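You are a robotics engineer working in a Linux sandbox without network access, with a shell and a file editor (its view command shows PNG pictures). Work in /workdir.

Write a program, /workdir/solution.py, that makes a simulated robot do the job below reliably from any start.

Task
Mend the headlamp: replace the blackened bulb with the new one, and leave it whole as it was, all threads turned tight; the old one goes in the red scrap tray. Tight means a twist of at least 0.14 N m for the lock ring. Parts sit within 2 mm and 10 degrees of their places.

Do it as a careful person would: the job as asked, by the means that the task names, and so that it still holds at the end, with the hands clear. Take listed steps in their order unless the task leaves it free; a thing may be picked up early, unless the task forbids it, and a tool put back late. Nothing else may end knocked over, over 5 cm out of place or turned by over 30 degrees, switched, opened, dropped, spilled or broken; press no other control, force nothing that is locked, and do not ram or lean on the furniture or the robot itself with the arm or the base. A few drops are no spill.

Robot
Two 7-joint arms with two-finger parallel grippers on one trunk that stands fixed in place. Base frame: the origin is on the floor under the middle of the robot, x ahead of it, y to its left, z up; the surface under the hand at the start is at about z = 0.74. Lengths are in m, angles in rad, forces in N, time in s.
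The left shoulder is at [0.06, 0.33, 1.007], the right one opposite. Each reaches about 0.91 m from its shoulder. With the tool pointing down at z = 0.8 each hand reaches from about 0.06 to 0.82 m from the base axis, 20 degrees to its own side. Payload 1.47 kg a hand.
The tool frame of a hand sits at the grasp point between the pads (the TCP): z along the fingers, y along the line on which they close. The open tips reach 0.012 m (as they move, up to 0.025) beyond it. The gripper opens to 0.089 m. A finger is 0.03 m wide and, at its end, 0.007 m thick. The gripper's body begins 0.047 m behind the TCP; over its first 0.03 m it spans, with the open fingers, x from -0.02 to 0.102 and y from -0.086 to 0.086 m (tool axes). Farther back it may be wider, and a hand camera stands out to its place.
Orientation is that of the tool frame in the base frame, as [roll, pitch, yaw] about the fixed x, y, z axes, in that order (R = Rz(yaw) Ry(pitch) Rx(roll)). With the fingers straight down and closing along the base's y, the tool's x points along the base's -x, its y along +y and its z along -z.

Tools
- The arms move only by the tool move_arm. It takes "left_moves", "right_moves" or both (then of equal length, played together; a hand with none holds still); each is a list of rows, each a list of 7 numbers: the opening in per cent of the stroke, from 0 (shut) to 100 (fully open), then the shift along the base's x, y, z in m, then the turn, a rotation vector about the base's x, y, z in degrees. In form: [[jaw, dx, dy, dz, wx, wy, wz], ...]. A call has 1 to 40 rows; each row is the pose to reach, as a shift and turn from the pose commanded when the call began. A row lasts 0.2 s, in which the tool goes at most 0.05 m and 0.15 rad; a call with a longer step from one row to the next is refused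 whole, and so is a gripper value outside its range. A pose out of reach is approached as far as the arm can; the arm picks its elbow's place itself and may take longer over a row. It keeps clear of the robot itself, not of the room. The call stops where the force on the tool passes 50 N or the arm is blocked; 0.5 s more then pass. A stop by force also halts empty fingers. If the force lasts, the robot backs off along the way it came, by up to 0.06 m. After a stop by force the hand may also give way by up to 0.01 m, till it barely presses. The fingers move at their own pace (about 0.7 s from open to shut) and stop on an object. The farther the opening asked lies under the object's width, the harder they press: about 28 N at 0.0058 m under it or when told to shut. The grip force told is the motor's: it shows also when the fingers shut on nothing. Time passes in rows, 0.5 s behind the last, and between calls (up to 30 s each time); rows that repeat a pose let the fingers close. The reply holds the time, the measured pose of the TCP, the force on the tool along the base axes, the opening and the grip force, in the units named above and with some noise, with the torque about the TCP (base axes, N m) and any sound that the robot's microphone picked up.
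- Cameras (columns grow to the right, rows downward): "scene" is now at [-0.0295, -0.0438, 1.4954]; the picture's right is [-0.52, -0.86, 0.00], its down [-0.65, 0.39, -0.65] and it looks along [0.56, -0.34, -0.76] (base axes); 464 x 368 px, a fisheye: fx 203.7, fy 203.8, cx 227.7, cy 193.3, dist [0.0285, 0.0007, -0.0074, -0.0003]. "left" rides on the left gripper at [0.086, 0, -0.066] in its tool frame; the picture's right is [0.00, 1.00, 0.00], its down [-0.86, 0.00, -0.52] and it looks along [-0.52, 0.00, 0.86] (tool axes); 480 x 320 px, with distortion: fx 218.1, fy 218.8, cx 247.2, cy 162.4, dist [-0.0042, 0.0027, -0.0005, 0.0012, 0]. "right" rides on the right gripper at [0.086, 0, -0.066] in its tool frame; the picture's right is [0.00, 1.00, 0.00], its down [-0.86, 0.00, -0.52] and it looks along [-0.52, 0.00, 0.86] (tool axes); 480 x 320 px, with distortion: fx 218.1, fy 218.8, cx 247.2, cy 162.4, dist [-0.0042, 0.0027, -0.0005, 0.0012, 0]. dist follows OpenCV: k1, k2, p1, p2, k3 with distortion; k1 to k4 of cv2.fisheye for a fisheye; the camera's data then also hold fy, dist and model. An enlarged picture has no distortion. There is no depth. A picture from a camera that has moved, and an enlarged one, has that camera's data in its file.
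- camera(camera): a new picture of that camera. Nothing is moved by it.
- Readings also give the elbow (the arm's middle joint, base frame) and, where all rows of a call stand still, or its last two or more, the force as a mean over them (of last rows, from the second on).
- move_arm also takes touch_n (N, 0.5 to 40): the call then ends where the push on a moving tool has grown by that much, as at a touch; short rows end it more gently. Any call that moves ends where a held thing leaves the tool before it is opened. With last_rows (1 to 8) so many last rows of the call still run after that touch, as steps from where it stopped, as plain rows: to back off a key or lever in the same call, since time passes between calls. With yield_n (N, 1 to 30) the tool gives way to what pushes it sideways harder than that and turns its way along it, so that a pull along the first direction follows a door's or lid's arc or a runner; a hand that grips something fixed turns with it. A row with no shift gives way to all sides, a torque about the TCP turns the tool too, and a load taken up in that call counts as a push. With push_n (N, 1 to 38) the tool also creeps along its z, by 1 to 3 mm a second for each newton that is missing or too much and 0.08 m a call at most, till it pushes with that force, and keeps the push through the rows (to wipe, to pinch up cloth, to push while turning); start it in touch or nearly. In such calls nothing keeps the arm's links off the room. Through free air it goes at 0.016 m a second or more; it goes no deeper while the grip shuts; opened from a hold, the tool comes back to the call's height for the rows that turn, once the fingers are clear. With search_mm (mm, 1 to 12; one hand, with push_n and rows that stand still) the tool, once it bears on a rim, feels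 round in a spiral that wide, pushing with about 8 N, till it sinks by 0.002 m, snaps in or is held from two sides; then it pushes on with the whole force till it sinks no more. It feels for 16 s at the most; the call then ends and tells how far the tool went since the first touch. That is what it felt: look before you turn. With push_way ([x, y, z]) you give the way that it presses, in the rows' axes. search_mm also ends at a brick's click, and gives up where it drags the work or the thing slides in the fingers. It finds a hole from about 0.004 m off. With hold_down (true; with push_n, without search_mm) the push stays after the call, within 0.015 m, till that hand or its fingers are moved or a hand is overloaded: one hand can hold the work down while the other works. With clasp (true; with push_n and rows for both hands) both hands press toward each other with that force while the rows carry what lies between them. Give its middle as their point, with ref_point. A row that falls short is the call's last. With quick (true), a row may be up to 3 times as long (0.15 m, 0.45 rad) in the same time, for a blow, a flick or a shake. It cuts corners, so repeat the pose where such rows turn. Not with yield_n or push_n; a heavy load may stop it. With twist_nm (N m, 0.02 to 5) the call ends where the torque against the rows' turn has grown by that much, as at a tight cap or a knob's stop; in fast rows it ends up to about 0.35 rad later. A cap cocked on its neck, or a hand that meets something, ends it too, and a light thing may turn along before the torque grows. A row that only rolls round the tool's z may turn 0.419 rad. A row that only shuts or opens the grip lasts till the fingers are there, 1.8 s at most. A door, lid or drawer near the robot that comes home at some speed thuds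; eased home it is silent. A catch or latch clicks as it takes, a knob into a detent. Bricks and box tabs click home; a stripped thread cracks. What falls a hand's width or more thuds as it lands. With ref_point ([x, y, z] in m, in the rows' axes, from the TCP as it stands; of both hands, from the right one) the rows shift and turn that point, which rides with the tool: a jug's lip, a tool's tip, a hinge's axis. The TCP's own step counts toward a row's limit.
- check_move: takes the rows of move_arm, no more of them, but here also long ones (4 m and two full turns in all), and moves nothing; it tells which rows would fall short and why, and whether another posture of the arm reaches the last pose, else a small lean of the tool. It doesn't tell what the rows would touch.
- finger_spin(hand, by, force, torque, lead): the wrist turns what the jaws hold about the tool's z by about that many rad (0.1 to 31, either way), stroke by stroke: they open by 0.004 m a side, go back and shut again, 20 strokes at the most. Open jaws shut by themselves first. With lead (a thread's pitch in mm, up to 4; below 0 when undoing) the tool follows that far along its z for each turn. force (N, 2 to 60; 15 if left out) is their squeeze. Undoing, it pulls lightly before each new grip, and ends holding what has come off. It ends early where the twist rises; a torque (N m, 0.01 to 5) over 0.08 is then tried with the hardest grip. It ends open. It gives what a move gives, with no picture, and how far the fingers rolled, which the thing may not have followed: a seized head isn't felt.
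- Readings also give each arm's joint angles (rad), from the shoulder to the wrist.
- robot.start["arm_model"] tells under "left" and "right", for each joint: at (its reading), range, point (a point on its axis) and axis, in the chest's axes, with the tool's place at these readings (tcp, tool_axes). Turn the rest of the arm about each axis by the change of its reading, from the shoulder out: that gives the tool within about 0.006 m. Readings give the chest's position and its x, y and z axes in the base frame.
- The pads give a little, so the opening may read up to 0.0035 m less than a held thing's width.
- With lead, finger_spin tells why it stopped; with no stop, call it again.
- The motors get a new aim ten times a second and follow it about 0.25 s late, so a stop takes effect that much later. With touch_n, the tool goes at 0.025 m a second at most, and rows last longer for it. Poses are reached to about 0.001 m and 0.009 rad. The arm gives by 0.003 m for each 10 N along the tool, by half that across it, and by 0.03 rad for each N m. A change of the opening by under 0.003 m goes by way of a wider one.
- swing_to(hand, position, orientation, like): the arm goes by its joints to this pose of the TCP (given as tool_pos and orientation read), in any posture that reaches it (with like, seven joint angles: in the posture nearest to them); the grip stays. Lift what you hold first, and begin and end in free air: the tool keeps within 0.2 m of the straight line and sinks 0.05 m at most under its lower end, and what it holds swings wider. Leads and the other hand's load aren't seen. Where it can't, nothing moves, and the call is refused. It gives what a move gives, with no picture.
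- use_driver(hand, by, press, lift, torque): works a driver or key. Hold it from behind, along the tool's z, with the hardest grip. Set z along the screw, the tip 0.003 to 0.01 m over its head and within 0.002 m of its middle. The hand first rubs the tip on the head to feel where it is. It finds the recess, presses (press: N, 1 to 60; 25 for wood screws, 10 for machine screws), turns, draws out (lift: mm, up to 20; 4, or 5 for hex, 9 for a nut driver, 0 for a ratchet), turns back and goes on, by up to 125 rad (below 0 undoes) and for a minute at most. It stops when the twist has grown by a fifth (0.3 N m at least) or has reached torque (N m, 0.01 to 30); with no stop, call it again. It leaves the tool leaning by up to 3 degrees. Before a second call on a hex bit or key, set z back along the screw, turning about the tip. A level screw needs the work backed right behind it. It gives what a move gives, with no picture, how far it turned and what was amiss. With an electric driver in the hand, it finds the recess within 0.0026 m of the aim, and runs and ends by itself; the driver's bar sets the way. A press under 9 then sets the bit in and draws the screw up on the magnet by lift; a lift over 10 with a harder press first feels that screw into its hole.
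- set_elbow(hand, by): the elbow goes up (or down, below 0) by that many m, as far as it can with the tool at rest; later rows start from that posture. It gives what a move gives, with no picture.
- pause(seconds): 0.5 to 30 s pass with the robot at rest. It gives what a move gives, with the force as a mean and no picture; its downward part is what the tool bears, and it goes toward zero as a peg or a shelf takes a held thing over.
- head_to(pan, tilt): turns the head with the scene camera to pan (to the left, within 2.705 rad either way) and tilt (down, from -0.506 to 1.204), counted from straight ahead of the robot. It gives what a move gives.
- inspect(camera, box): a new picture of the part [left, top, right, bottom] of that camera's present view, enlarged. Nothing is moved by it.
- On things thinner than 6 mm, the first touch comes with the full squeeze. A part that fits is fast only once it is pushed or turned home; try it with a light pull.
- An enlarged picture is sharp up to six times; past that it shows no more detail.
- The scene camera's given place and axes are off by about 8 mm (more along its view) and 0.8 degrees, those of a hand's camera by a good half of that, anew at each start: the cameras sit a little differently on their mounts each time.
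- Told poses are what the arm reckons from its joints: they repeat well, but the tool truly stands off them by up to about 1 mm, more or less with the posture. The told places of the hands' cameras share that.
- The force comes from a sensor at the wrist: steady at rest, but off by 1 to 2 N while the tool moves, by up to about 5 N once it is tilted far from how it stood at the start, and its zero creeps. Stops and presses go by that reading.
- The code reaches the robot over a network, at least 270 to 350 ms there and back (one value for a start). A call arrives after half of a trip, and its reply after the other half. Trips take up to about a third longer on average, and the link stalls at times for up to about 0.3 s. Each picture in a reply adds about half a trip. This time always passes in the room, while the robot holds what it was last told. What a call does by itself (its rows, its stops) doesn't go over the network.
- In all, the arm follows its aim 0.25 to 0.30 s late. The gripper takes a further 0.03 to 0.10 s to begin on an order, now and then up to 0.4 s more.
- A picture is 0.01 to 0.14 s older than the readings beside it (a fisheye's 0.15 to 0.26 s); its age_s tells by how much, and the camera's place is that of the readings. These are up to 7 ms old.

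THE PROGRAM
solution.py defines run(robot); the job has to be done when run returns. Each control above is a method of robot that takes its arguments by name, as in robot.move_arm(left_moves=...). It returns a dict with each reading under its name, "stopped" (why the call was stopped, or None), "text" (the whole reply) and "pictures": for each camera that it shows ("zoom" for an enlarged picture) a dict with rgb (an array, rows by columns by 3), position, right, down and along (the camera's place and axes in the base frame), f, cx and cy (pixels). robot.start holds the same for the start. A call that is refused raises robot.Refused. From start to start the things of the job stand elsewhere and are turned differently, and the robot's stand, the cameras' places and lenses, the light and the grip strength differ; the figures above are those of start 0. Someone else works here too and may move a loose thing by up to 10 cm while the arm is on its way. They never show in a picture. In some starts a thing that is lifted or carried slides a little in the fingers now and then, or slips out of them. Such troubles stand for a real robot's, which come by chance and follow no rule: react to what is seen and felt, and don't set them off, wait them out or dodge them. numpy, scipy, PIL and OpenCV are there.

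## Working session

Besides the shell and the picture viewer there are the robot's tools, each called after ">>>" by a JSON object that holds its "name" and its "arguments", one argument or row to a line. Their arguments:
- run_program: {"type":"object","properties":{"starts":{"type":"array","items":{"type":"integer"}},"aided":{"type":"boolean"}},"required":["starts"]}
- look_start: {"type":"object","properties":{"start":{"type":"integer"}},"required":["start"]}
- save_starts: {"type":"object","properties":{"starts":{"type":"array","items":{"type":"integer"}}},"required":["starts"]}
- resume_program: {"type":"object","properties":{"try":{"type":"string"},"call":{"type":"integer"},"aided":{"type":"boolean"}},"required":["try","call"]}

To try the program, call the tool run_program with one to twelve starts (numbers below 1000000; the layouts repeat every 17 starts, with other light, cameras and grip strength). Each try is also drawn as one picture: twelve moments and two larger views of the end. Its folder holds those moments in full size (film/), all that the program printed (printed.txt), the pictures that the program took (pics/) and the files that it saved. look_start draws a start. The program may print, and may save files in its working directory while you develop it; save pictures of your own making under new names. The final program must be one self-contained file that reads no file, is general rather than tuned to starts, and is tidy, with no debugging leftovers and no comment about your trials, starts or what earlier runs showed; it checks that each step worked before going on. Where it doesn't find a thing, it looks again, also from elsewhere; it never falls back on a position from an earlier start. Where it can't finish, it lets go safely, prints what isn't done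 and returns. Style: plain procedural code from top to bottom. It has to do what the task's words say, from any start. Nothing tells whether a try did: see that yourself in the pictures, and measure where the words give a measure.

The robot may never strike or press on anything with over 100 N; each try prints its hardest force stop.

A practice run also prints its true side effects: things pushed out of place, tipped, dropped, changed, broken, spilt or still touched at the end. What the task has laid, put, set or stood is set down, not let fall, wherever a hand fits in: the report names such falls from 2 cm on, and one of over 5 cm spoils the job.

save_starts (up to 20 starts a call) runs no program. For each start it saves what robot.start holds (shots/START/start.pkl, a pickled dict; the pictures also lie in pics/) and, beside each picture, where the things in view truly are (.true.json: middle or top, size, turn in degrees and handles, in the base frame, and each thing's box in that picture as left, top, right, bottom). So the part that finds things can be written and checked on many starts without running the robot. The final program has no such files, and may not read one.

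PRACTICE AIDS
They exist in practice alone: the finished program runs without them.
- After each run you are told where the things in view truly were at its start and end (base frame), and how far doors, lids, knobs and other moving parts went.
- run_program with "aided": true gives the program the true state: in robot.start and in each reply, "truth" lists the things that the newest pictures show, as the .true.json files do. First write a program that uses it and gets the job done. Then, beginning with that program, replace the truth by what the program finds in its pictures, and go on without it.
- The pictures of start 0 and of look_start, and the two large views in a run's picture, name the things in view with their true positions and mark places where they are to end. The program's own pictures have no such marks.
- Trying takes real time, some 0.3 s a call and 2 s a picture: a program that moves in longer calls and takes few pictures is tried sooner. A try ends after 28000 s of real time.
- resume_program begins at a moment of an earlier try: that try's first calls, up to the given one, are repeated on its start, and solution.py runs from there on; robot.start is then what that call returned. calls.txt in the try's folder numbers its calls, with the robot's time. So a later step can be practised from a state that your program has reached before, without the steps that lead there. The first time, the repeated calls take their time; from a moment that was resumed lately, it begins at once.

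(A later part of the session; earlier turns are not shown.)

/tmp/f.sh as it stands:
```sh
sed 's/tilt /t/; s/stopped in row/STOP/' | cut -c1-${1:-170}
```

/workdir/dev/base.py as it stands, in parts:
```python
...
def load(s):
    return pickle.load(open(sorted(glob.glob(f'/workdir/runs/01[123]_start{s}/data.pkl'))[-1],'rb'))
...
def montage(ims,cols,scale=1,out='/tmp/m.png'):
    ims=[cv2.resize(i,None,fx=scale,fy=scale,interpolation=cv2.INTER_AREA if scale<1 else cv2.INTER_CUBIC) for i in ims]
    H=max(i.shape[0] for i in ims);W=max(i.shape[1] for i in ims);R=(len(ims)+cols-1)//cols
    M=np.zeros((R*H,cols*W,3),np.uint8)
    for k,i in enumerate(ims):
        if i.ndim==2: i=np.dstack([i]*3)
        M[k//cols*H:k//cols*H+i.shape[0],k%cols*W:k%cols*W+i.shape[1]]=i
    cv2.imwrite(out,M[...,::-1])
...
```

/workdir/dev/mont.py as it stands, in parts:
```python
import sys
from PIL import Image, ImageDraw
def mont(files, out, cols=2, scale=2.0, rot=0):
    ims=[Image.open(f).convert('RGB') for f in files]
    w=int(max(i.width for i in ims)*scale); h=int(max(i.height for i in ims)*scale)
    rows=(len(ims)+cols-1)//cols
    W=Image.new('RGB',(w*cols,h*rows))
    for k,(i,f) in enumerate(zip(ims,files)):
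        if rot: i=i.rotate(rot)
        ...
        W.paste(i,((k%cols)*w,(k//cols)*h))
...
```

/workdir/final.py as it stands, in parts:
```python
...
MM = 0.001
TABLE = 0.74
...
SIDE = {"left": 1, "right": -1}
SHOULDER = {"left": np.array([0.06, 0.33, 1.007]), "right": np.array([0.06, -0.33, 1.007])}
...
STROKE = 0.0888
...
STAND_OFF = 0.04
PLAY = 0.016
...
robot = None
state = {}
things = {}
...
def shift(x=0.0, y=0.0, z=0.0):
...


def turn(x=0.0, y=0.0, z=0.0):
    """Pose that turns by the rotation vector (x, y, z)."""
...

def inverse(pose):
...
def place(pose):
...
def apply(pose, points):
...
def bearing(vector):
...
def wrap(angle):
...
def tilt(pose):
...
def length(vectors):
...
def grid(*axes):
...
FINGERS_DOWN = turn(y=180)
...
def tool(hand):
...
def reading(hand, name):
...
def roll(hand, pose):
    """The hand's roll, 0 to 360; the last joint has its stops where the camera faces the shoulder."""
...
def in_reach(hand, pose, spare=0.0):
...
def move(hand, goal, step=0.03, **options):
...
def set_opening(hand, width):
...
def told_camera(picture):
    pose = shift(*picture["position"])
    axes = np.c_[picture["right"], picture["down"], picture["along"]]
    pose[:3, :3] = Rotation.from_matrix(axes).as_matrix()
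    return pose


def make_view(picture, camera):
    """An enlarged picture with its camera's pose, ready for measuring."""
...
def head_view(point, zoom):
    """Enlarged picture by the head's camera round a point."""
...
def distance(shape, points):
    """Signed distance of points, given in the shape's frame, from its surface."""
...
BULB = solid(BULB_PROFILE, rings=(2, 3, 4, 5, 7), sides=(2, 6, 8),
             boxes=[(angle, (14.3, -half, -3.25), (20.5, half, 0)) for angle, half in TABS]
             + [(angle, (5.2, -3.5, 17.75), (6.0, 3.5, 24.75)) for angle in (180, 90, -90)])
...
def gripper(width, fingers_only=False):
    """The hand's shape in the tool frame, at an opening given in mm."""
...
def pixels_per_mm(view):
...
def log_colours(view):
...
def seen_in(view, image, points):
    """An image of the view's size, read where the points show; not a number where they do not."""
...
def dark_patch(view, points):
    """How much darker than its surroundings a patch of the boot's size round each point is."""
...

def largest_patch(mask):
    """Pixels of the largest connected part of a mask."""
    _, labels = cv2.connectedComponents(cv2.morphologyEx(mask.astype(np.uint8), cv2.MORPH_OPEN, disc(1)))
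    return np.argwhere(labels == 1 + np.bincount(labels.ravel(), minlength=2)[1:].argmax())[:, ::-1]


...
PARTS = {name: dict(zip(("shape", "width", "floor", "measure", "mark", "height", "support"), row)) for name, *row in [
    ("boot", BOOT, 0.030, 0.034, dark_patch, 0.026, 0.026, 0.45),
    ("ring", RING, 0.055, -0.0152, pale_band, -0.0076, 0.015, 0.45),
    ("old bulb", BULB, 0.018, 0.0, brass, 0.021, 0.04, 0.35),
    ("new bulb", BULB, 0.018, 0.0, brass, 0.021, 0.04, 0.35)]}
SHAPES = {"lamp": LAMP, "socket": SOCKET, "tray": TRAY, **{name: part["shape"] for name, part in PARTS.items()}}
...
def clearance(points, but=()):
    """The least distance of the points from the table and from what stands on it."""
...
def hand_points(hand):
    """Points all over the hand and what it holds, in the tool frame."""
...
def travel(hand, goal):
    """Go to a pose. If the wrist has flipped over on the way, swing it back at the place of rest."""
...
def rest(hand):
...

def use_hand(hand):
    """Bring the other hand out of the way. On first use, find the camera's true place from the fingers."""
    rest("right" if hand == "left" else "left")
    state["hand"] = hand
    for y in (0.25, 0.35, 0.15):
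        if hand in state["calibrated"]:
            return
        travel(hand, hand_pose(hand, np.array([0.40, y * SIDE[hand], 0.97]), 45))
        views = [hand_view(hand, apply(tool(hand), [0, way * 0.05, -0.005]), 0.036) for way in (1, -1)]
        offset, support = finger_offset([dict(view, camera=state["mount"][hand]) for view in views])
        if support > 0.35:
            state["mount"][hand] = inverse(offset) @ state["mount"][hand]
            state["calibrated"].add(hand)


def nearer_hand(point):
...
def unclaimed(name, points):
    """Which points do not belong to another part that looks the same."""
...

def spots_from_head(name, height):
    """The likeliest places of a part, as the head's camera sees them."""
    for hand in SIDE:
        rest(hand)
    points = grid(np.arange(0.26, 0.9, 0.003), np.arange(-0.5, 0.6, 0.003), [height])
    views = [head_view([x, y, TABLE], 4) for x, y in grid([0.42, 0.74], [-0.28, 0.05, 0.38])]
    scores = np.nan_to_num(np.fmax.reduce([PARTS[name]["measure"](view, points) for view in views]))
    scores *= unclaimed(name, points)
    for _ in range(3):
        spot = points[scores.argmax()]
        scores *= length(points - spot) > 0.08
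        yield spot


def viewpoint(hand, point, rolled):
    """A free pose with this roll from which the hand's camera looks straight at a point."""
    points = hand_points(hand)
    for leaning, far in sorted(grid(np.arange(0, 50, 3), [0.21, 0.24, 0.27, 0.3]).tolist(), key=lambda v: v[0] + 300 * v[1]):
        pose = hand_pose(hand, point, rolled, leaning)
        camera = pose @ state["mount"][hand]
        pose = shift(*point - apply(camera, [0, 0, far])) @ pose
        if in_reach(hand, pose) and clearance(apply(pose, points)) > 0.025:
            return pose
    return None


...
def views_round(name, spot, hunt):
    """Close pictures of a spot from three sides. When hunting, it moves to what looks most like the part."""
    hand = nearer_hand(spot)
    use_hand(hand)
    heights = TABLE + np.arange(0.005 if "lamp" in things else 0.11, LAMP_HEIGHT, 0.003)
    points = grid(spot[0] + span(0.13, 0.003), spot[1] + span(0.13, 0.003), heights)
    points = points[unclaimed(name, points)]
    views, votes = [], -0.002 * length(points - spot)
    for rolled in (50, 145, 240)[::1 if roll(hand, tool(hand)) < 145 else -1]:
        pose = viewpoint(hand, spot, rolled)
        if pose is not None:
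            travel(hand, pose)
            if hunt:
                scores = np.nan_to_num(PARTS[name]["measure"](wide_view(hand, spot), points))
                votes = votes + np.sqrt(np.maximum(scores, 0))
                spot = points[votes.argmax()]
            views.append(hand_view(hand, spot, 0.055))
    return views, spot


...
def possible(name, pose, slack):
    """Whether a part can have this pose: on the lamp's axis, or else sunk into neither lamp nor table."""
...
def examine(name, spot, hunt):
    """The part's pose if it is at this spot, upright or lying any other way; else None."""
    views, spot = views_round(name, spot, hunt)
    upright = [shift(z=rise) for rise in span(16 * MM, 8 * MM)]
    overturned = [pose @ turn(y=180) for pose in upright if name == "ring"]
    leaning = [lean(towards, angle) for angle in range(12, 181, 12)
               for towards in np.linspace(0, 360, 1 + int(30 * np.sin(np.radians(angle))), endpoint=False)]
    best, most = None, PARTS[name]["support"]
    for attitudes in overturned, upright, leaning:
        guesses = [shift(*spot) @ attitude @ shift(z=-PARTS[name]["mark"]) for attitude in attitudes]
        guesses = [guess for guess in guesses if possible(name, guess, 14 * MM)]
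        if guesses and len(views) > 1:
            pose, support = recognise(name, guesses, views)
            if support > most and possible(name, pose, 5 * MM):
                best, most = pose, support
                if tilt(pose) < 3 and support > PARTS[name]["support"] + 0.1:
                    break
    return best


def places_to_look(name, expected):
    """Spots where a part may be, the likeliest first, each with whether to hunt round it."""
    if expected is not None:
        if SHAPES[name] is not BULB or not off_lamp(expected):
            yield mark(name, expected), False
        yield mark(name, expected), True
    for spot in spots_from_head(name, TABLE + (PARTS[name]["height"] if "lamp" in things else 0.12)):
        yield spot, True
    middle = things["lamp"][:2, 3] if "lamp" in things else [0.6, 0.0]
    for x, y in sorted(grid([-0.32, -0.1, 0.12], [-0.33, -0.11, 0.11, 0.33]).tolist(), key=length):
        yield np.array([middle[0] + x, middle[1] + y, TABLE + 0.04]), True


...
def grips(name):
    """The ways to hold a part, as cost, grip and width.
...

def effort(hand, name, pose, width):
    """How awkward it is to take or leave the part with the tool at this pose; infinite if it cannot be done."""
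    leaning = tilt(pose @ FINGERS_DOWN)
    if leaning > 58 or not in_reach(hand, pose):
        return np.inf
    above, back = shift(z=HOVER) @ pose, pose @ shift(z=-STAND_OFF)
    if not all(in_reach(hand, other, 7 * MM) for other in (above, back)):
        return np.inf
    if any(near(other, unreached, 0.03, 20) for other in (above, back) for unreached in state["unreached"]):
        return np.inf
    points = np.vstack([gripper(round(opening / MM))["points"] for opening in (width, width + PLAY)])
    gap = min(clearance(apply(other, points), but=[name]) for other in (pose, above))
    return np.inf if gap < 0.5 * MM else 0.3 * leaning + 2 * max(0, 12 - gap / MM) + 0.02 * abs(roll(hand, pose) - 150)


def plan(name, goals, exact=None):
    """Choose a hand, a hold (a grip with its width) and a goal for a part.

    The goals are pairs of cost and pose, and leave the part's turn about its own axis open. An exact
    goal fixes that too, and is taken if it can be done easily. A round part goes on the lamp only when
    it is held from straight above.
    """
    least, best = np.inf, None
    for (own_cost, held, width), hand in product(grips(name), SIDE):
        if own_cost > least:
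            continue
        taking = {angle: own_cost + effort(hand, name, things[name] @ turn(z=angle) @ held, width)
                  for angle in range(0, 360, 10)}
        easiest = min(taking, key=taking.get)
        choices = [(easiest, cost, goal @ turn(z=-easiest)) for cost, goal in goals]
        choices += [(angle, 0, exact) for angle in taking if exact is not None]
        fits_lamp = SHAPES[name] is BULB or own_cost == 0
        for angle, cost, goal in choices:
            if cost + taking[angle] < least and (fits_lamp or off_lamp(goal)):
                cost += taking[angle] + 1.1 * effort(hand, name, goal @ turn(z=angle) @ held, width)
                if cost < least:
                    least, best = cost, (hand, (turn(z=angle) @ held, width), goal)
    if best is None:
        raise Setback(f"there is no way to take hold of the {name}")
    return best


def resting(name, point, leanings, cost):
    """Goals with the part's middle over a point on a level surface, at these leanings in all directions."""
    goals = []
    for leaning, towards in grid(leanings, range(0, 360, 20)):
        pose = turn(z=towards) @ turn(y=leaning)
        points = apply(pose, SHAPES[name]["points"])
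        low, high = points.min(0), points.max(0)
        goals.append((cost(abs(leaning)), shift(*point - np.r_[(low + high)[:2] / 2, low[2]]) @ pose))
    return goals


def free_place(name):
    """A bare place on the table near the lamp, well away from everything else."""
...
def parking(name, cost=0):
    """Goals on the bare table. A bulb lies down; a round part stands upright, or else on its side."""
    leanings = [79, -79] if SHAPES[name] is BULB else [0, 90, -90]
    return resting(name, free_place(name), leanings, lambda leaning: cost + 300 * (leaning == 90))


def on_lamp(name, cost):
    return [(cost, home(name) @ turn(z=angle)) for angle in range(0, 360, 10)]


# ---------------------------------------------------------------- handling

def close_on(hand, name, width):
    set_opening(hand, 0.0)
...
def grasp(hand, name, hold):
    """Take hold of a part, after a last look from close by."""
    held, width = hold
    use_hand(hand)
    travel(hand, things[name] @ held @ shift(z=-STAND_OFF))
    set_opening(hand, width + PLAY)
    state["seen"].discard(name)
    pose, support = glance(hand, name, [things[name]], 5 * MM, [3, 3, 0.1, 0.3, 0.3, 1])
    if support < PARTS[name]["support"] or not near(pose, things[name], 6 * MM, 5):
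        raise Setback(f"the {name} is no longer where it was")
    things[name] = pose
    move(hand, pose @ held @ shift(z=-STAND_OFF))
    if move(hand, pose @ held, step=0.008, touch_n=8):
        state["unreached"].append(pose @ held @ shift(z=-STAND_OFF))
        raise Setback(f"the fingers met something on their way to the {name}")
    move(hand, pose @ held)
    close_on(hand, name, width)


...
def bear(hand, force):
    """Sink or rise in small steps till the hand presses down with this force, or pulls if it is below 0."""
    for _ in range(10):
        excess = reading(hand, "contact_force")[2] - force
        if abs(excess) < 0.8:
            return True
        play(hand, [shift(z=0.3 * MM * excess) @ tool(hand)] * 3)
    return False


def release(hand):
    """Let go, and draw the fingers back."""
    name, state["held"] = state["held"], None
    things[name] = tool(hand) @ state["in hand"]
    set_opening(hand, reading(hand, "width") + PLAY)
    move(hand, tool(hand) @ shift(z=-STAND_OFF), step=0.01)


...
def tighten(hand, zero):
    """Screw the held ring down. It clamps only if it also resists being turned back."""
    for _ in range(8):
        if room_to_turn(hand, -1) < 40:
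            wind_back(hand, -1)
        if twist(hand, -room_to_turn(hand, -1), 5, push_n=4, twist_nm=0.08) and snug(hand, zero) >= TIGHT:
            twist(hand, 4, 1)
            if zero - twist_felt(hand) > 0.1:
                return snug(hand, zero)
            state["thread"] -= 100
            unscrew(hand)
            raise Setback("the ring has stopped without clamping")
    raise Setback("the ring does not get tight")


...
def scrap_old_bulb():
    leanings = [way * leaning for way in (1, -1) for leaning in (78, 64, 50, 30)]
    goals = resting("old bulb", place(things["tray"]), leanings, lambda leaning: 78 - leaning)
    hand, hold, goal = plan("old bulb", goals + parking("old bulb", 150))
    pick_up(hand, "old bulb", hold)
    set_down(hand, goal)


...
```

```bash
cd /workdir && for r in 036_start11 036_start12 036_start8; do echo == $r; grep -v "body\|  [lr] [0-9]" runs/$r/log.txt | tac | sed '/DROP/q' | tac | grep -v "> \(grasp\|lift\|lower\|release\|measure\|plan\|recover\|find\)" | head -24 | /tmp/f.sh 130; done; grep END runs/036_start11/log.txt | /tmp/f.sh
```

```text
== 036_start11
 499.8 c200 DROP ('new bulb', 1) [0.5 0.2 0.9]
 510.2 c205 > examine new bulb True
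 522.9 c214 LOCATE bulb 60 3 [531.3 238.3 753.3] t78.9@36 yaw -21.4 sup 0.54  42.4s
 522.9 c214 !! plan there is no way to take hold of the new bulb
 550.3 c215 > examine new bulb True
 562.4 c224 LOCATE bulb 60 3 [531.4 237.9 753.6] t79.1@36 yaw -21.6 sup 0.52  47.9s
 562.4 c224 !! plan there is no way to take hold of the new bulb
 588.7 c225 > examine new bulb True
 600.5 c234 LOCATE bulb 60 3 [531.4 238.2 753.6] t79.0@36 yaw -21.5 sup 0.50  43.4s
 600.5 c234 !! plan there is no way to take hold of the new bulb
 627.1 c235 > examine new bulb True
 639.2 c244 LOCATE bulb 60 3 [531.5 238.1 753.9] t78.9@36 yaw -21.6 sup 0.53  22.0s
 639.2 c244 !! plan there is no way to take hold of the new bulb
 665.4 c245 > examine new bulb True
 677.2 c254 LOCATE bulb 60 3 [531.5 238.2 753.5] t78.9@36 yaw -21.5 sup 0.50  19.6s
 677.2 c254 !! plan there is no way to take hold of the new bulb
 702.5 c255 > examine new bulb True
 714.6 c264 LOCATE bulb 60 3 [531.5 238.3 753.9] t78.9@36 yaw -21.6 sup 0.54  23.6s
 714.6 c264 !! plan there is no way to take hold of the new bulb
 739.9 c265 > examine new bulb True
 751.7 c274 LOCATE bulb 60 3 [531.4 238.2 753.6] t79.0@36 yaw -21.4 sup 0.50  9.6s
 751.7 c274 !! plan there is no way to take hold of the new bulb
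 751.7 c274 !! work_on too many setbacks with the new bulb
 783.0 c277 END tray [ 657.4 -116.1  744. ] t0.0@0 yaw 89.9
== 036_start12
 112.2 c64 DROP ('boot', 1) [0.5 0.1 0.9]
 122.9 c69 > examine boot False
 136.4 c75 LOCATE boot 5 3 [560.9  59.1 849. ] t3.1@89 yaw 0.0 sup 0.12  4.4s
 136.4 c75 LOCATE boot 293 3 [546.2  42.8 910.5] t171.1@150 yaw -9.0 sup 0.12  12.0s
 136.4 c75 > examine boot True
 159.3 c83 LOCATE boot 5 3 [648.  107.5 821.4] t1.0@94 yaw -0.0 sup 0.09  4.8s
 159.3 c83 LOCATE boot 293 3 [672.5  97.2 880.3] t132.6@125 yaw -1.1 sup 0.11  24.1s
 180.4 c92 > examine boot True
 187.2 c95 > finger_offset
 187.2 c95   cal [-8.5 -2.7  8. ] 0.46
 203.3 c104 LOCATE boot 5 3 [ 592.6 -187.5  866.8] t1.6@155 yaw -0.0 sup 0.09  2.2s
 203.3 c104 LOCATE boot 293 3 [ 595.2 -207.6  892.5] t130.2@94 yaw 0.4 sup 0.11  31.4s
 203.3 c104 > examine boot True
 239.6 c115 LOCATE boot 5 3 [618.  142.3 848.1] t2.2@116 yaw 0.0 sup 0.06  7.7s
 239.6 c115 LOCATE boot 293 3 [663.8 147.  876.1] t131.3@171 yaw -1.2 sup 0.11  48.9s
 239.6 c115 > examine boot True
 280.7 c128 LOCATE boot 5 3 [470.4  55.4 807.2] t0.7@-151 yaw 0.0 sup 0.04  8.5s
 280.7 c128 LOCATE boot 293 3 [452.7  -5.4 826.7] t71.7@39 yaw 1.0 sup 0.05  54.9s
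 280.7 c128 > examine boot True
 312.2 c139 LOCATE boot 5 3 [622.   50.1 858.9] t1.5@-142 yaw -0.0 sup 0.09  5.5s
 312.2 c139 LOCATE boot 293 3 [594.3  41.  902.8] t108.1@22 yaw -3.0 sup 0.12  53.3s
 312.2 c139 > examine boot True
 350.3 c151 LOCATE boot 5 3 [549.8  37.6 830.8] t2.9@107 yaw 0.0 sup 0.11  10.4s
 350.3 c151 LOCATE boot 293 3 [542.9  67.9 901.7] t155.5@-139 yaw -1.1 sup 0.11  58.1s
== 036_start8
  96.2 c56 DROP ('boot', 1) [0.5 0.1 0.9]
 106.3 c61 > examine boot False
 119.0 c67 LOCATE boot 5 3 [579.3 139.9 858. ] t1.7@-170 yaw -0.0 sup 0.11  4.8s
 119.0 c67 LOCATE boot 293 3 [528.4 130.  875.1] t105.6@24 yaw -0.7 sup 0.09  24.8s
 119.0 c67 > examine boot True
 141.6 c75 LOCATE boot 5 3 [392.4 184.3 771.2] t3.7@-9 yaw 0.0 sup 0.13  3.2s
 141.6 c75 LOCATE boot 293 3 [375.8 180.1 785.4] t34.3@4 yaw 0.8 sup 0.16  18.2s
 162.1 c84 > examine boot True
 182.6 c94 LOCATE boot 2 3 [355.5 176.8 749.8] t4.0@-41 yaw 0.0 sup 0.28  3.4s
 182.6 c94 > examine boot True
 208.4 c109 LOCATE boot 2 3 [703.3 248.4 725.2] t6.6@-122 yaw 0.0 sup 0.13  3.8s
 208.4 c109 > examine boot True
 218.1 c113 > finger_offset
 218.1 c113   cal [-5.1  0.9 -1. ] 0.44
 233.5 c122 LOCATE boot 5 3 [ 588.4 -216.8  825.9] t1.3@-29 yaw 0.0 sup 0.11  5.8s
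 233.5 c122 LOCATE boot 293 3 [ 566.7 -203.2  851.8] t97.9@0 yaw 0.3 sup 0.22  46.4s
 233.5 c122 > examine boot True
 261.2 c131 LOCATE boot 5 3 [613.4  63.8 788.2] t0.3@-50 yaw 0.0 sup 0.14  6.2s
 261.2 c131 LOCATE boot 293 3 [637.   45.8 868.5] t156.3@79 yaw -7.4 sup 0.10  49.7s
 261.2 c131 > examine boot True
 295.2 c141 LOCATE boot 5 3 [404.5 158.2 785. ] t4.1@-161 yaw 0.1 sup 0.10  6.9s
 295.2 c141 LOCATE boot 293 3 [387.7 141.4 797.2] t34.2@15 yaw -1.0 sup 0.11  50.8s
 295.2 c141 > examine boot True
 341.2 c156 LOCATE boot 5 3 [ 909.8 -160.   784.7] t2.9@-66 yaw 0.0 sup 0.04  8.9s
 783.0 c277 END tray [ 657.4 -116.1  744. ] t0.0@0 yaw 89.9
 783.0 c277 END boot [497.1 315.5 790.7] t179.9@153 yaw 10.3
 783.0 c277 END lamp [659.5 149.9 852.1] t0.0@0 yaw -179.8
 783.0 c277 END socket [659.5 149.9 852.1] t0.0@0 yaw -179.8
 783.0 c277 END new bulb [531.4 238.2 753.6] t79.0@36 yaw -21.4
 783.0 c277 END ring [510.4   9.8 755.1] t0.2@-85 yaw -10.0
 783.0 c277 END old bulb [ 664.3 -109.   759. ] t79.1@104 yaw 159.6
```

```bash
cd /workdir && python3 dev/mont.py 2 1.0 0 runs/036_start8/pics/07[6-9]_zoom.png runs/036_start8/pics/08[01]_zoom.png 2>&1 | tail -1; ls runs/036_start8/pics | grep png | sed -n 25,50p | tr '\n' ' '; sed -n 30,62p src/e_find.py >/dev/null; sed -n 1,50p src/e_find.py | sed -n 30,50p
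```

```text
040_zoom.png 043_zoom.png 045_zoom.png 048_zoom.png 049_zoom.png 055_zoom.png 056_zoom.png 060_zoom.png 079_zoom.png 081_zoom.png 084_zoom.png 085_zoom.png 087_zoom.png 089_zoom.png 090_zoom.png 093_zoom.png 094_zoom.png 099_zoom.png 100_zoom.png 101_zoom.png 102_zoom.png 103_zoom.png 104_zoom.png 107_zoom.png 108_zoom.png 111_zoom.png     return seen_in(view, image, points)


def tones_round(view, points, radii, facing):
    """For each radius in mm, the tones on a circle round each point, darkest first."""
    tone = cv2.GaussianBlur(log_colours(view).mean(2), (0, 0), 2 * pixels_per_mm(view))
    circles = [circle(radius * MM, 0, 8)[:, :3] @ facing[:3, :3].T for radius in radii]
    return [np.sort([seen_in(view, tone, points + offset) for offset in offsets], 0) for offsets in circles]


def dark_patch(view, points):
    """How much darker than its surroundings a patch of the boot's size round each point is."""
    middle, rim, outside = tones_round(view, points, (8, 24, 46), view["camera"])
    return outside[:4].mean(0) - np.maximum(middle[-1], rim[4:].mean(0))


def pale_band(view, points):
    """How much paler than its hole and its surroundings a level band of the ring's size round each point is."""
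    hole, band, outside = tones_round(view, points, (4, 19, 42), np.eye(4))
    return band[1] - np.maximum(hole[4], outside[5])
```

```bash
cd /workdir && python3 - <<'EOF'
import cv2,glob,numpy as np
a=[cv2.imread(f) for f in ['runs/036_start8/fit_094_boot.jpg']]
b=[cv2.resize(cv2.imread(sorted(glob.glob(f'runs/036_start{s}/film/*'))[-1]),(480,380)) for s in (8,12,2)]
cv2.imwrite('/tmp/m.png',np.vstack(a+[np.hstack(b)]))
EOF
```

```text
(no output)
```

View /tmp/m.png

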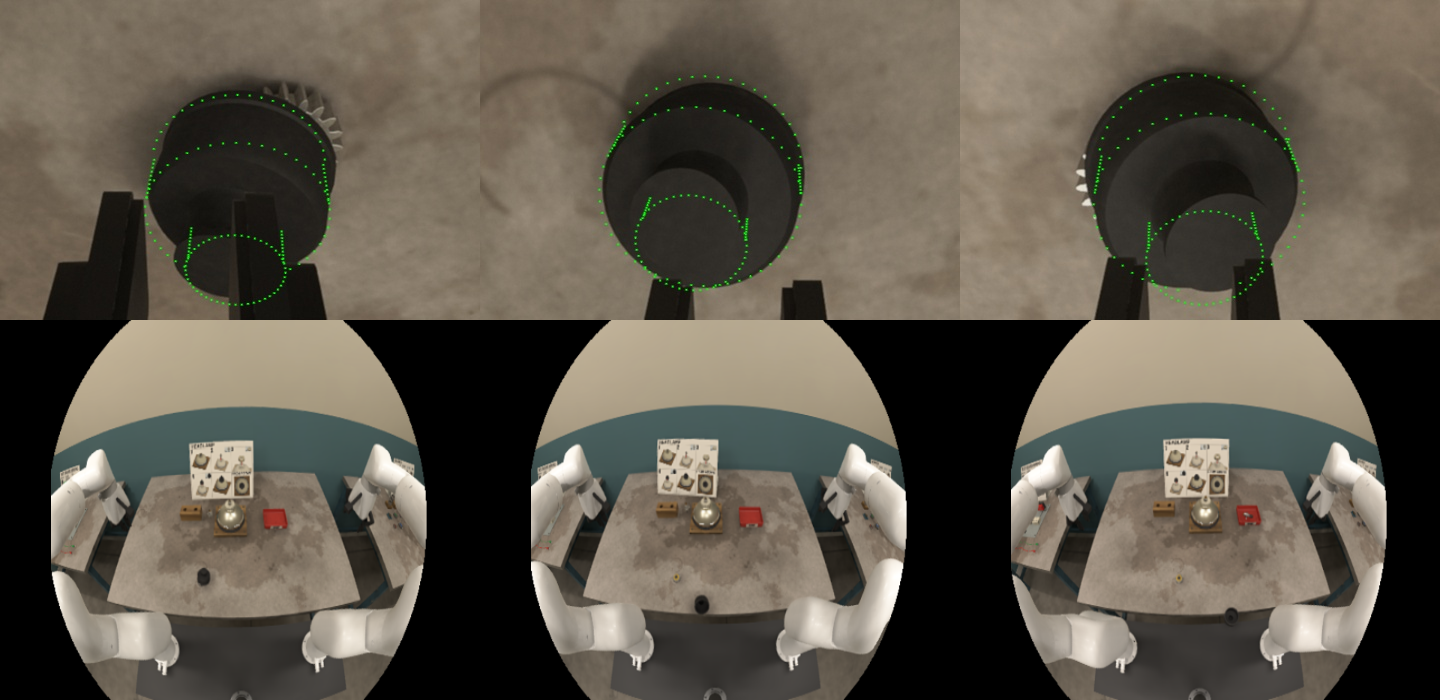

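```bash
cd /workdir && cat dev/base.py; python3 - <<'EOF'
import sys; sys.path.insert(0,'/workdir/dev')
from base import *
S=pickle.load(open('/workdir/runs/036_start11/snap_214.pkl','rb'))
things.update(S['things']); state.update(S['state'])
name='new bulb'
for dz in (0,0.001):
  P=shift(z=dz)@things[name]
  print('lowest',(apply(P,BULB['points'])[:,2].min()-TABLE)*1000)
  res=[]
  for own,held,width in grips(name):
    for hand in SIDE:
      for a in range(0,360,10):
        pose=P@turn(z=a)@held
        if tilt(pose@FINGERS_DOWN)>58 or not in_reach(hand,pose): continue
        pts=np.vstack([gripper(round(o/MM))['points'] for o in (width,width+PLAY)]); w=apply(pose,pts)
        g={n:distance(SHAPES[n],apply(inverse(p),w)).min()*1000 for n,p in things.items() if n!=name}; g['table']=(w[:,2].min()-TABLE)*1000
        k=min(g,key=g.get); res.append((round(g[k],1),k,round(own),hand,a,round(tilt(pose@FINGERS_DOWN)),round(g['table'],1),round(g['lamp'],1)))
  for r in sorted(res)[::-1][:6]: print(r)
EOF
cp runs/036_start11/fit_214_bulb.jpg /tmp/m.jpg
```

```text
import glob,pickle,sys,time,os
PARTS=[p for p in sorted(glob.glob('/workdir/src/*.py'))]
exec(compile(''.join(open(p).read() for p in PARTS),'all','exec'))
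np.set_printoptions(precision=3,suppress=True,linewidth=200)
def load(s):
    return pickle.load(open(sorted(glob.glob(f'/workdir/runs/01[123]_start{s}/data.pkl'))[-1],'rb'))
def V(d,fix=np.eye(4)):
    return make_view({'rgb':d['rgb'],'f':d['f'],'cx':d['centre'][0],'cy':d['centre'][1]},d['camera']@fix)
def montage(ims,cols,scale=1,out='/tmp/m.png'):
    ims=[cv2.resize(i,None,fx=scale,fy=scale,interpolation=cv2.INTER_AREA if scale<1 else cv2.INTER_CUBIC) for i in ims]
    H=max(i.shape[0] for i in ims);W=max(i.shape[1] for i in ims);R=(len(ims)+cols-1)//cols
    M=np.zeros((R*H,cols*W,3),np.uint8)
    for k,i in enumerate(ims):
        if i.ndim==2: i=np.dstack([i]*3)
        M[k//cols*H:k//cols*H+i.shape[0],k%cols*W:k%cols*W+i.shape[1]]=i
    cv2.imwrite(out,M[...,::-1])
def dots(v,P,im=None,scale=1,col=(0,255,0)):
    im=cv2.resize(v['rgb'],None,fx=scale,fy=scale,interpolation=cv2.INTER_CUBIC) if im is None else im
    for u in project(v,P): cv2.circle(im,tuple(np.round(((u+0.5)*scale-0.5)*16).astype(int).tolist()),12,col,-1,cv2.LINE_AA,4)
    return im
def calib(D):
    M=D['mount']['left']
    vs=[V(dict(d,camera=M)) for d in D['fingers']]
    off,sc=finger_offset(vs)
    return inverse(M)@inverse(off)@M, vs, off
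lowest -1.719866106934198
(np.float64(-0.8), 'lamp', 128, 'right', 240, 16, np.float64(-0.0), np.float64(-0.8))
(np.float64(-0.8), 'lamp', 128, 'left', 240, 16, np.float64(-0.0), np.float64(-0.8))
(np.float64(-0.8), 'lamp', 128, 'left', 60, 16, np.float64(-0.0), np.float64(-0.8))
(np.float64(-2.4), 'lamp', 126, 'right', 240, 7, np.float64(2.1), np.float64(-2.4))
(np.float64(-2.4), 'lamp', 126, 'left', 240, 7, np.float64(2.1), np.float64(-2.4))
(np.float64(-2.4), 'lamp', 126, 'left', 60, 7, np.float64(2.1), np.float64(-2.4))
lowest -0.7198661069341972
(np.float64(-0.8), 'lamp', 128, 'right', 240, 16, np.float64(1.0), np.float64(-0.8))
(np.float64(-0.8), 'lamp', 128, 'left', 240, 16, np.float64(1.0), np.float64(-0.8))
(np.float64(-0.8), 'lamp', 128, 'left', 60, 16, np.float64(1.0), np.float64(-0.8))
(np.float64(-1.6), 'lamp', 126, 'right', 240, 7, np.float64(3.1), np.float64(-1.6))
(np.float64(-1.6), 'lamp', 126, 'left', 240, 7, np.float64(3.1), np.float64(-1.6))
(np.float64(-1.6), 'lamp', 126, 'left', 60, 7, np.float64(3.1), np.float64(-1.6))
```

View /tmp/m.jpg

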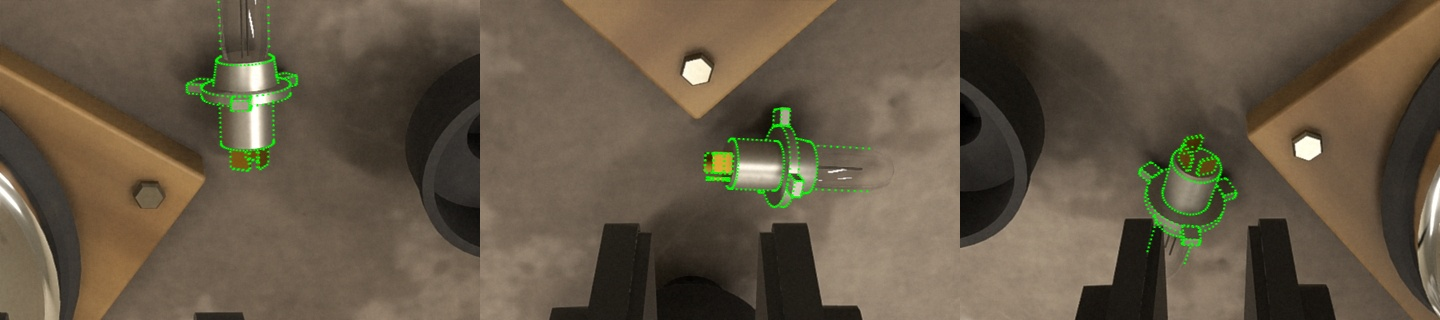

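```bash
cd /workdir && cat > dev/t_change.py <<'EOF'
import sys; sys.path.insert(0,'/workdir/dev')
from base import *
import json
from PIL import Image
def heads(run):
    out=[]
    for f in sorted(glob.glob(f'/workdir/runs/{run}/pics/*_zoom.json')):
        p=json.load(open(f))
        if p['position'][2]>1.3 and p['f']>600:
            p['rgb']=np.array(Image.open(f[:-5]+'.png').convert('RGB')); out.append(make_view(p,told_camera(p)))
    return [out[k:k+6] for k in range(0,len(out),6)]
def change(view, earlier, points):
    difference = log_colours(view) - log_colours(earlier)
    difference = length(difference - np.median(difference, axis=(0, 1)))
    return seen_in(view, cv2.GaussianBlur(difference, (0, 0), 10 * pixels_per_mm(view)), points)
ims=[]
for run in sys.argv[1:]:
    H=heads(run); xs,ys=np.arange(0.15,0.9,0.003),np.arange(-0.5,0.6,0.003)
    pts=grid(xs,ys,[TABLE+0.026])
    a=np.nan_to_num(np.fmax.reduce([change(v,e,pts) for v,e in zip(H[-1],H[0])]))
    b=np.nan_to_num(np.fmax.reduce([dark_patch(v,pts) for v in H[-1]]))
    c=np.nan_to_num(np.fmax.reduce([seen_in(v,log_colours(v)[...,1].copy(),pts) for v in H[-1]]))
    for s in (a,b):
        s=s.copy(); o=[]
        for _ in range(5):
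            p=pts[s.argmax()]; o.append('%.2f,%.2f:%.2f'%(p[0],p[1],s.max())); s*=length(pts-p)>0.08
        print(run,len(H),*o)
    ims+=[np.clip(x,0,255).astype(np.uint8).reshape(len(xs),-1)[::-1,::-1] for x in (np.exp(c),a*400,b*300)]
montage(ims,3,1.1)
EOF
python3 dev/t_change.py 036_start12 036_start8 036_start3 036_start2
```

```text
036_start12 3 0.23,0.07:3.04 0.74,0.06:2.10 0.17,0.50:1.88 0.17,0.58:1.58 0.17,0.39:1.51
036_start12 3 0.23,0.07:0.78 0.16,-0.04:0.40 0.16,-0.29:0.27 0.67,0.25:0.12 0.62,-0.26:0.10
036_start8 3 0.73,0.03:2.19 0.34,0.15:2.00 0.16,0.47:1.69 0.17,0.34:0.94 0.15,0.55:0.34
036_start8 3 0.33,0.15:0.85 0.15,-0.06:0.37 0.15,-0.32:0.12 0.65,0.23:0.11 0.65,0.31:0.08
036_start3 3 0.75,0.07:1.74 0.46,0.06:1.72 0.64,-0.21:0.80 0.17,-0.35:0.65 0.19,0.37:0.60
036_start3 3 0.44,0.07:0.64 0.16,-0.04:0.38 0.18,-0.14:0.18 0.18,0.57:0.13 0.16,-0.27:0.12
036_start2 3 0.17,-0.45:2.42 0.75,-0.03:2.15 0.17,0.39:1.80 0.16,-0.37:1.53 0.19,-0.16:1.46
036_start2 3 0.16,-0.04:0.35 0.17,0.57:0.22 0.16,-0.33:0.20 0.17,-0.16:0.19 0.18,-0.46:0.15
```

View /tmp/m.png

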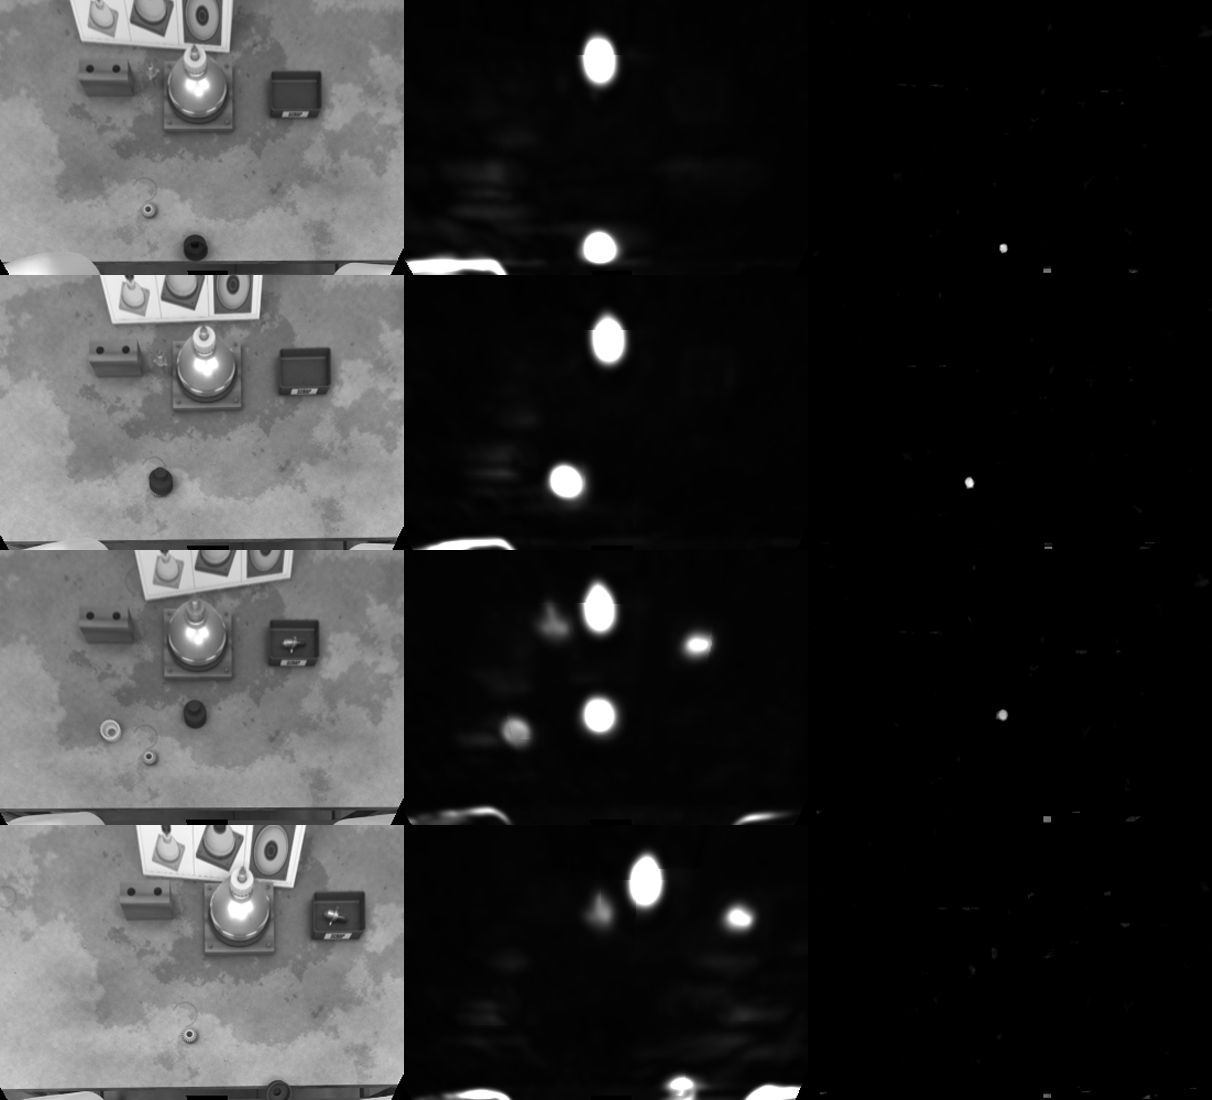

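```bash
cd /workdir && rm -rf /tmp/src_v4 && cp -r src /tmp/src_v4 && cp final.py /tmp/final_035.py && python3 - <<'EOF'
import re
def sub(f,a,b):
    s=open(f).read(); assert s.count(a)==1,(f,a,s.count(a)); open(f,'w').write(s.replace(a,b))
E='src/e_find.py'; F='src/f_work.py'
sub(E,'''def largest_patch(''','''def change(view, earlier, points):
    """How much the picture has changed round each point since an earlier one from the same place."""
    difference = log_colours(view) - log_colours(earlier)
    difference = length(difference - np.median(difference, axis=(0, 1)))
    return seen_in(view, cv2.GaussianBlur(difference, (0, 0), 10 * pixels_per_mm(view)), points)


def largest_patch(''')
sub(E,'''def spots_from_head(name, height):
    """The likeliest places of a part, as the head's camera sees them."""
    for hand in SIDE:
        rest(hand)
    points = grid(np.arange(0.26, 0.9, 0.003), np.arange(-0.5, 0.6, 0.003), [height])
    views = [head_view([x, y, TABLE], 4) for x, y in grid([0.42, 0.74], [-0.28, 0.05, 0.38])]
    scores = np.nan_to_num(np.fmax.reduce([PARTS[name]["measure"](view, points) for view in views]))
    scores *= unclaimed(name, points)
    for _ in range(3):
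        spot = points[scores.argmax()]
        scores *= length(points - spot) > 0.08
        yield spot
''','''def peaks(points, measures, count):
    """The points, well apart, at which the measures from several pictures are highest."""
    scores = np.nan_to_num(np.fmax.reduce(measures))
    for _ in range(count):
        spot = points[scores.argmax()]
        scores *= length(points - spot) > 0.08
        yield spot


def spots_from_head(name):
    """Where the head's camera sees something like the part, then where things have changed since its first look."""
    rest_both()
    height = TABLE + (PARTS[name]["height"] if "lamp" in things else 0.12)
    points = grid(np.arange(0.21, 0.9, 0.003), np.arange(-0.5, 0.6, 0.003), [height])
    points = points[unclaimed(name, points)]
    views = [head_view([x, y, TABLE], 4) for x, y in grid([0.42, 0.74], [-0.28, 0.05, 0.38])]
    first = state.setdefault("first look", views)
    for spot in peaks(points, [PARTS[name]["measure"](view, points) for view in views], 3):
        yield spot, True
    if first is not views:
        for spot in peaks(points, [change(view, earlier, points) for view, earlier in zip(views, first)], 6):
            yield spot, SHAPES[name] is BULB
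''')
sub(E,'''    for spot in spots_from_head(name, TABLE + (PARTS[name]["height"] if "lamp" in things else 0.12)):
        yield spot, True
''','''    yield from spots_from_head(name)
''')
sub(E,'''def use_hand(hand):''','''def rest_both():
    for hand in SIDE:
        rest(hand)


def use_hand(hand):''')
sub(E,'''    for hand in SIDE:
        rest(hand)
    robot.head_to''','''    rest_both()
    robot.head_to''')
sub(F,'''            for hand in SIDE:
                rest(hand)
            return''','''            return rest_both()''')
# fingers wide open while looking
sub(E,'''    points = hand_points(hand)
    for leaning, far in sorted(grid(np.arange(0, 50, 3), [0.21, 0.24, 0.27, 0.3]).tolist(), key=lambda v: v[0] + 300 * v[1]):
''','''    points = gripper(round(STROKE / MM))["points"]
    choices = grid(np.arange(0, 50, 3), [0.21, 0.24, 0.27, 0.3])
    for leaning, far in choices[np.argsort(choices @ [1, 300], kind="stable")]:
''')
sub(E,'''            travel(hand, pose)
            if hunt:
''','''            travel(hand, pose)
            if state["opening"][hand] < STROKE:
                set_opening(hand, STROKE)
            if hunt:
''')
sub(E,'''        guesses = [guess for guess in guesses if possible(name, guess, 14 * MM)]
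''','''        guesses = [guess for guess in guesses if possible(name, guess, (14 if SHAPES[name] is BULB else 30) * MM)]
''')
# grips
sub(F,'''def effort(hand, name, pose, width):''','''def room(name, pose, opening):
    """How far the hand at this pose and opening is from everything but the part."""
    return clearance(apply(pose, gripper(round(opening / MM))["points"]), but=[name])


def opening_for(name, pose, width):
    """The opening with which to take or leave a part: a narrow one where room is scarce."""
    return width + (PLAY if room(name, pose, width + PLAY) > 1 * MM else PLAY / 2)


def effort(hand, name, pose, width):''')
sub(F,'''    points = np.vstack([gripper(round(opening / MM))["points"] for opening in (width, width + PLAY)])
    gap = min(clearance(apply(other, points), but=[name]) for other in (pose, above))
    return np.inf if gap < 0.5 * MM else 0.3 * leaning + 2 * max(0, 12 - gap / MM) + 0.02 * abs(roll(hand, pose) - 150)
''','''    gaps = [room(name, other, opening) for opening in (width, width + PLAY / 2, width + PLAY) for other in (pose, above)]
    if min(gaps[:4]) < 0.5 * MM:
        return np.inf
    return 0.3 * leaning + 2 * max(0, 12 - min(gaps) / MM) + 0.02 * abs(roll(hand, pose) - 150)
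''')
sub(F,'''    least, best = np.inf, None
    for (own_cost''','''    sunk = TABLE - apply(things[name], SHAPES[name]["points"])[:, 2].min()
    start = shift(z=max(0.0, sunk)) @ things[name]
    least, best = np.inf, None
    for (own_cost''')
sub(F,'''        taking = {angle: own_cost + effort(hand, name, things[name] @ turn(z=angle) @ held, width)
                  for angle in range(0, 360, 10)}
''','''        tools = {angle: start @ turn(z=angle) @ held for angle in range(0, 360, 10)}
        taking = {angle: own_cost + effort(hand, name, pose, width) for angle, pose in tools.items()}
''')
sub(F,'''(hand, (turn(z=angle) @ held, width), goal)''','''(hand, (inverse(things[name]) @ tools[angle], width), goal)''')
sub(F,'''    """Goals on the bare table. A bulb lies down; a round part stands upright, or else on its side."""
    leanings = [79, -79] if SHAPES[name] is BULB else [0, 90, -90]
    return resting(name, free_place(name), leanings, lambda leaning: cost + 300 * (leaning == 90))
''','''    """Goals on the bare table. A bulb lies down; a round part stands upright, or else on its side.

    What lies is best left with its top towards a shoulder, as it can then be set upright.
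    """
    point = free_place(name)
    inward = bearing(SHOULDER[nearer_hand(point)] - point)
    if SHAPES[name] is BULB:
        upright, lying = [], resting(name, point, 79, cost)
    else:
        upright, lying = resting(name, point, 0, cost), resting(name, point, 90, cost + 300)
    return upright + [(cost + 0.3 * abs(wrap(bearing(goal[:3, 2]) - inward)), goal) for cost, goal in lying]
''')
sub(F,'''def resting(name, point, leanings, cost):
    """Goals with the part's middle over a point on a level surface, at these leanings in all directions."""
    goals = []
    for leaning, towards in grid(leanings, range(0, 360, 20)):
        pose = turn(z=towards) @ turn(y=leaning)
        points = apply(pose, SHAPES[name]["points"])
        low, high = points.min(0), points.max(0)
        goals.append((cost(abs(leaning)), shift(*point - np.r_[(low + high)[:2] / 2, low[2]]) @ pose))
''','''def resting(name, point, leaning, cost):
    """Goals with the part's middle over a point on a level surface, leaning by this much in all directions."""
    goals = []
    for angle, towards in product({leaning, -leaning}, range(0, 360, 20)):
        pose = turn(z=towards) @ turn(y=angle)
        points = apply(pose, SHAPES[name]["points"])
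        low, high = points.min(0), points.max(0)
        goals.append((cost, shift(*point - np.r_[(low + high)[:2] / 2, low[2]]) @ pose))
''')
sub(F,'''    leanings = [way * leaning for way in (1, -1) for leaning in (78, 64, 50, 30)]
    goals = resting("old bulb", place(things["tray"]), leanings, lambda leaning: 78 - leaning)
''','''    goals = [goal for leaning in (78, 64, 50, 30)
             for goal in resting("old bulb", place(things["tray"]), leaning, 78 - leaning)]
''')
sub(F,'''    travel(hand, things[name] @ held @ shift(z=-STAND_OFF))
    set_opening(hand, width + PLAY)
''','''    set_opening(hand, opening_for(name, things[name] @ held, width))
    travel(hand, things[name] @ held @ shift(z=-STAND_OFF))
''')
sub(F,'''    set_opening(hand, reading(hand, "width") + PLAY)
    move(hand, tool(hand) @ shift(z=-STAND_OFF), step=0.01)''','''    set_opening(hand, opening_for(name, tool(hand), float(reading(hand, "width"))))
    move(hand, tool(hand) @ shift(z=-STAND_OFF), step=0.01)''')
sub(F,'''    for _ in range(8):
        try:
            if state["upset"]''','''    for _ in range(10):
        try:
            if state["upset"]''')
EOF
cat dev/t_plan.py; grep -n "state.update\|state.clear\|things.clear" src/*.py
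```

```text
import sys; sys.path.insert(0,'/workdir/dev')
from base import *
np.set_printoptions(precision=0)
S=pickle.load(open('/workdir/runs/031_start50/snap_202.pkl','rb')); things.update(S['things']); state.update(S['state'])
def P(p): return '%s t%.0f@%.0f'%(place(p)*1000,tilt(p),bearing(p[:3,2]))
for name in ('ring','boot'):
    keep=things[name]
    for pt in ([0.52,-0.05],[0.55,0.22],[0.8,-0.05]):
      for ang in (0,180,90):
        things[name]=resting(name,np.r_[pt,TABLE],[ang],lambda l:0)[3][1]; out=[]
        for k in range(4):
            t=time.time()
            try: hand,(held,w),goal=plan(name,on_lamp(name,60)+parking(name,150),home(name))
            except Setback as e: out.append('NO'); break
            out.append('%s s%.0f l%.0f>%.0f w%.0f t%.0f (%.0fs)'%(hand[0],tilt(held@FINGERS_DOWN),tilt(things[name]@held@FINGERS_DOWN),tilt(goal@held@FINGERS_DOWN),w*1000,tilt(goal),time.time()-t))
            if not off_lamp(goal): break
            things[name]=goal
        print(name,pt,ang,' | '.join(out))
    things[name]=keep
src/f_work.py:483:    things.clear()
src/f_work.py:484:    state.update({"reply": robot.start, "lens": dict(robot.start["pictures"]), "calibrated": set(),
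```

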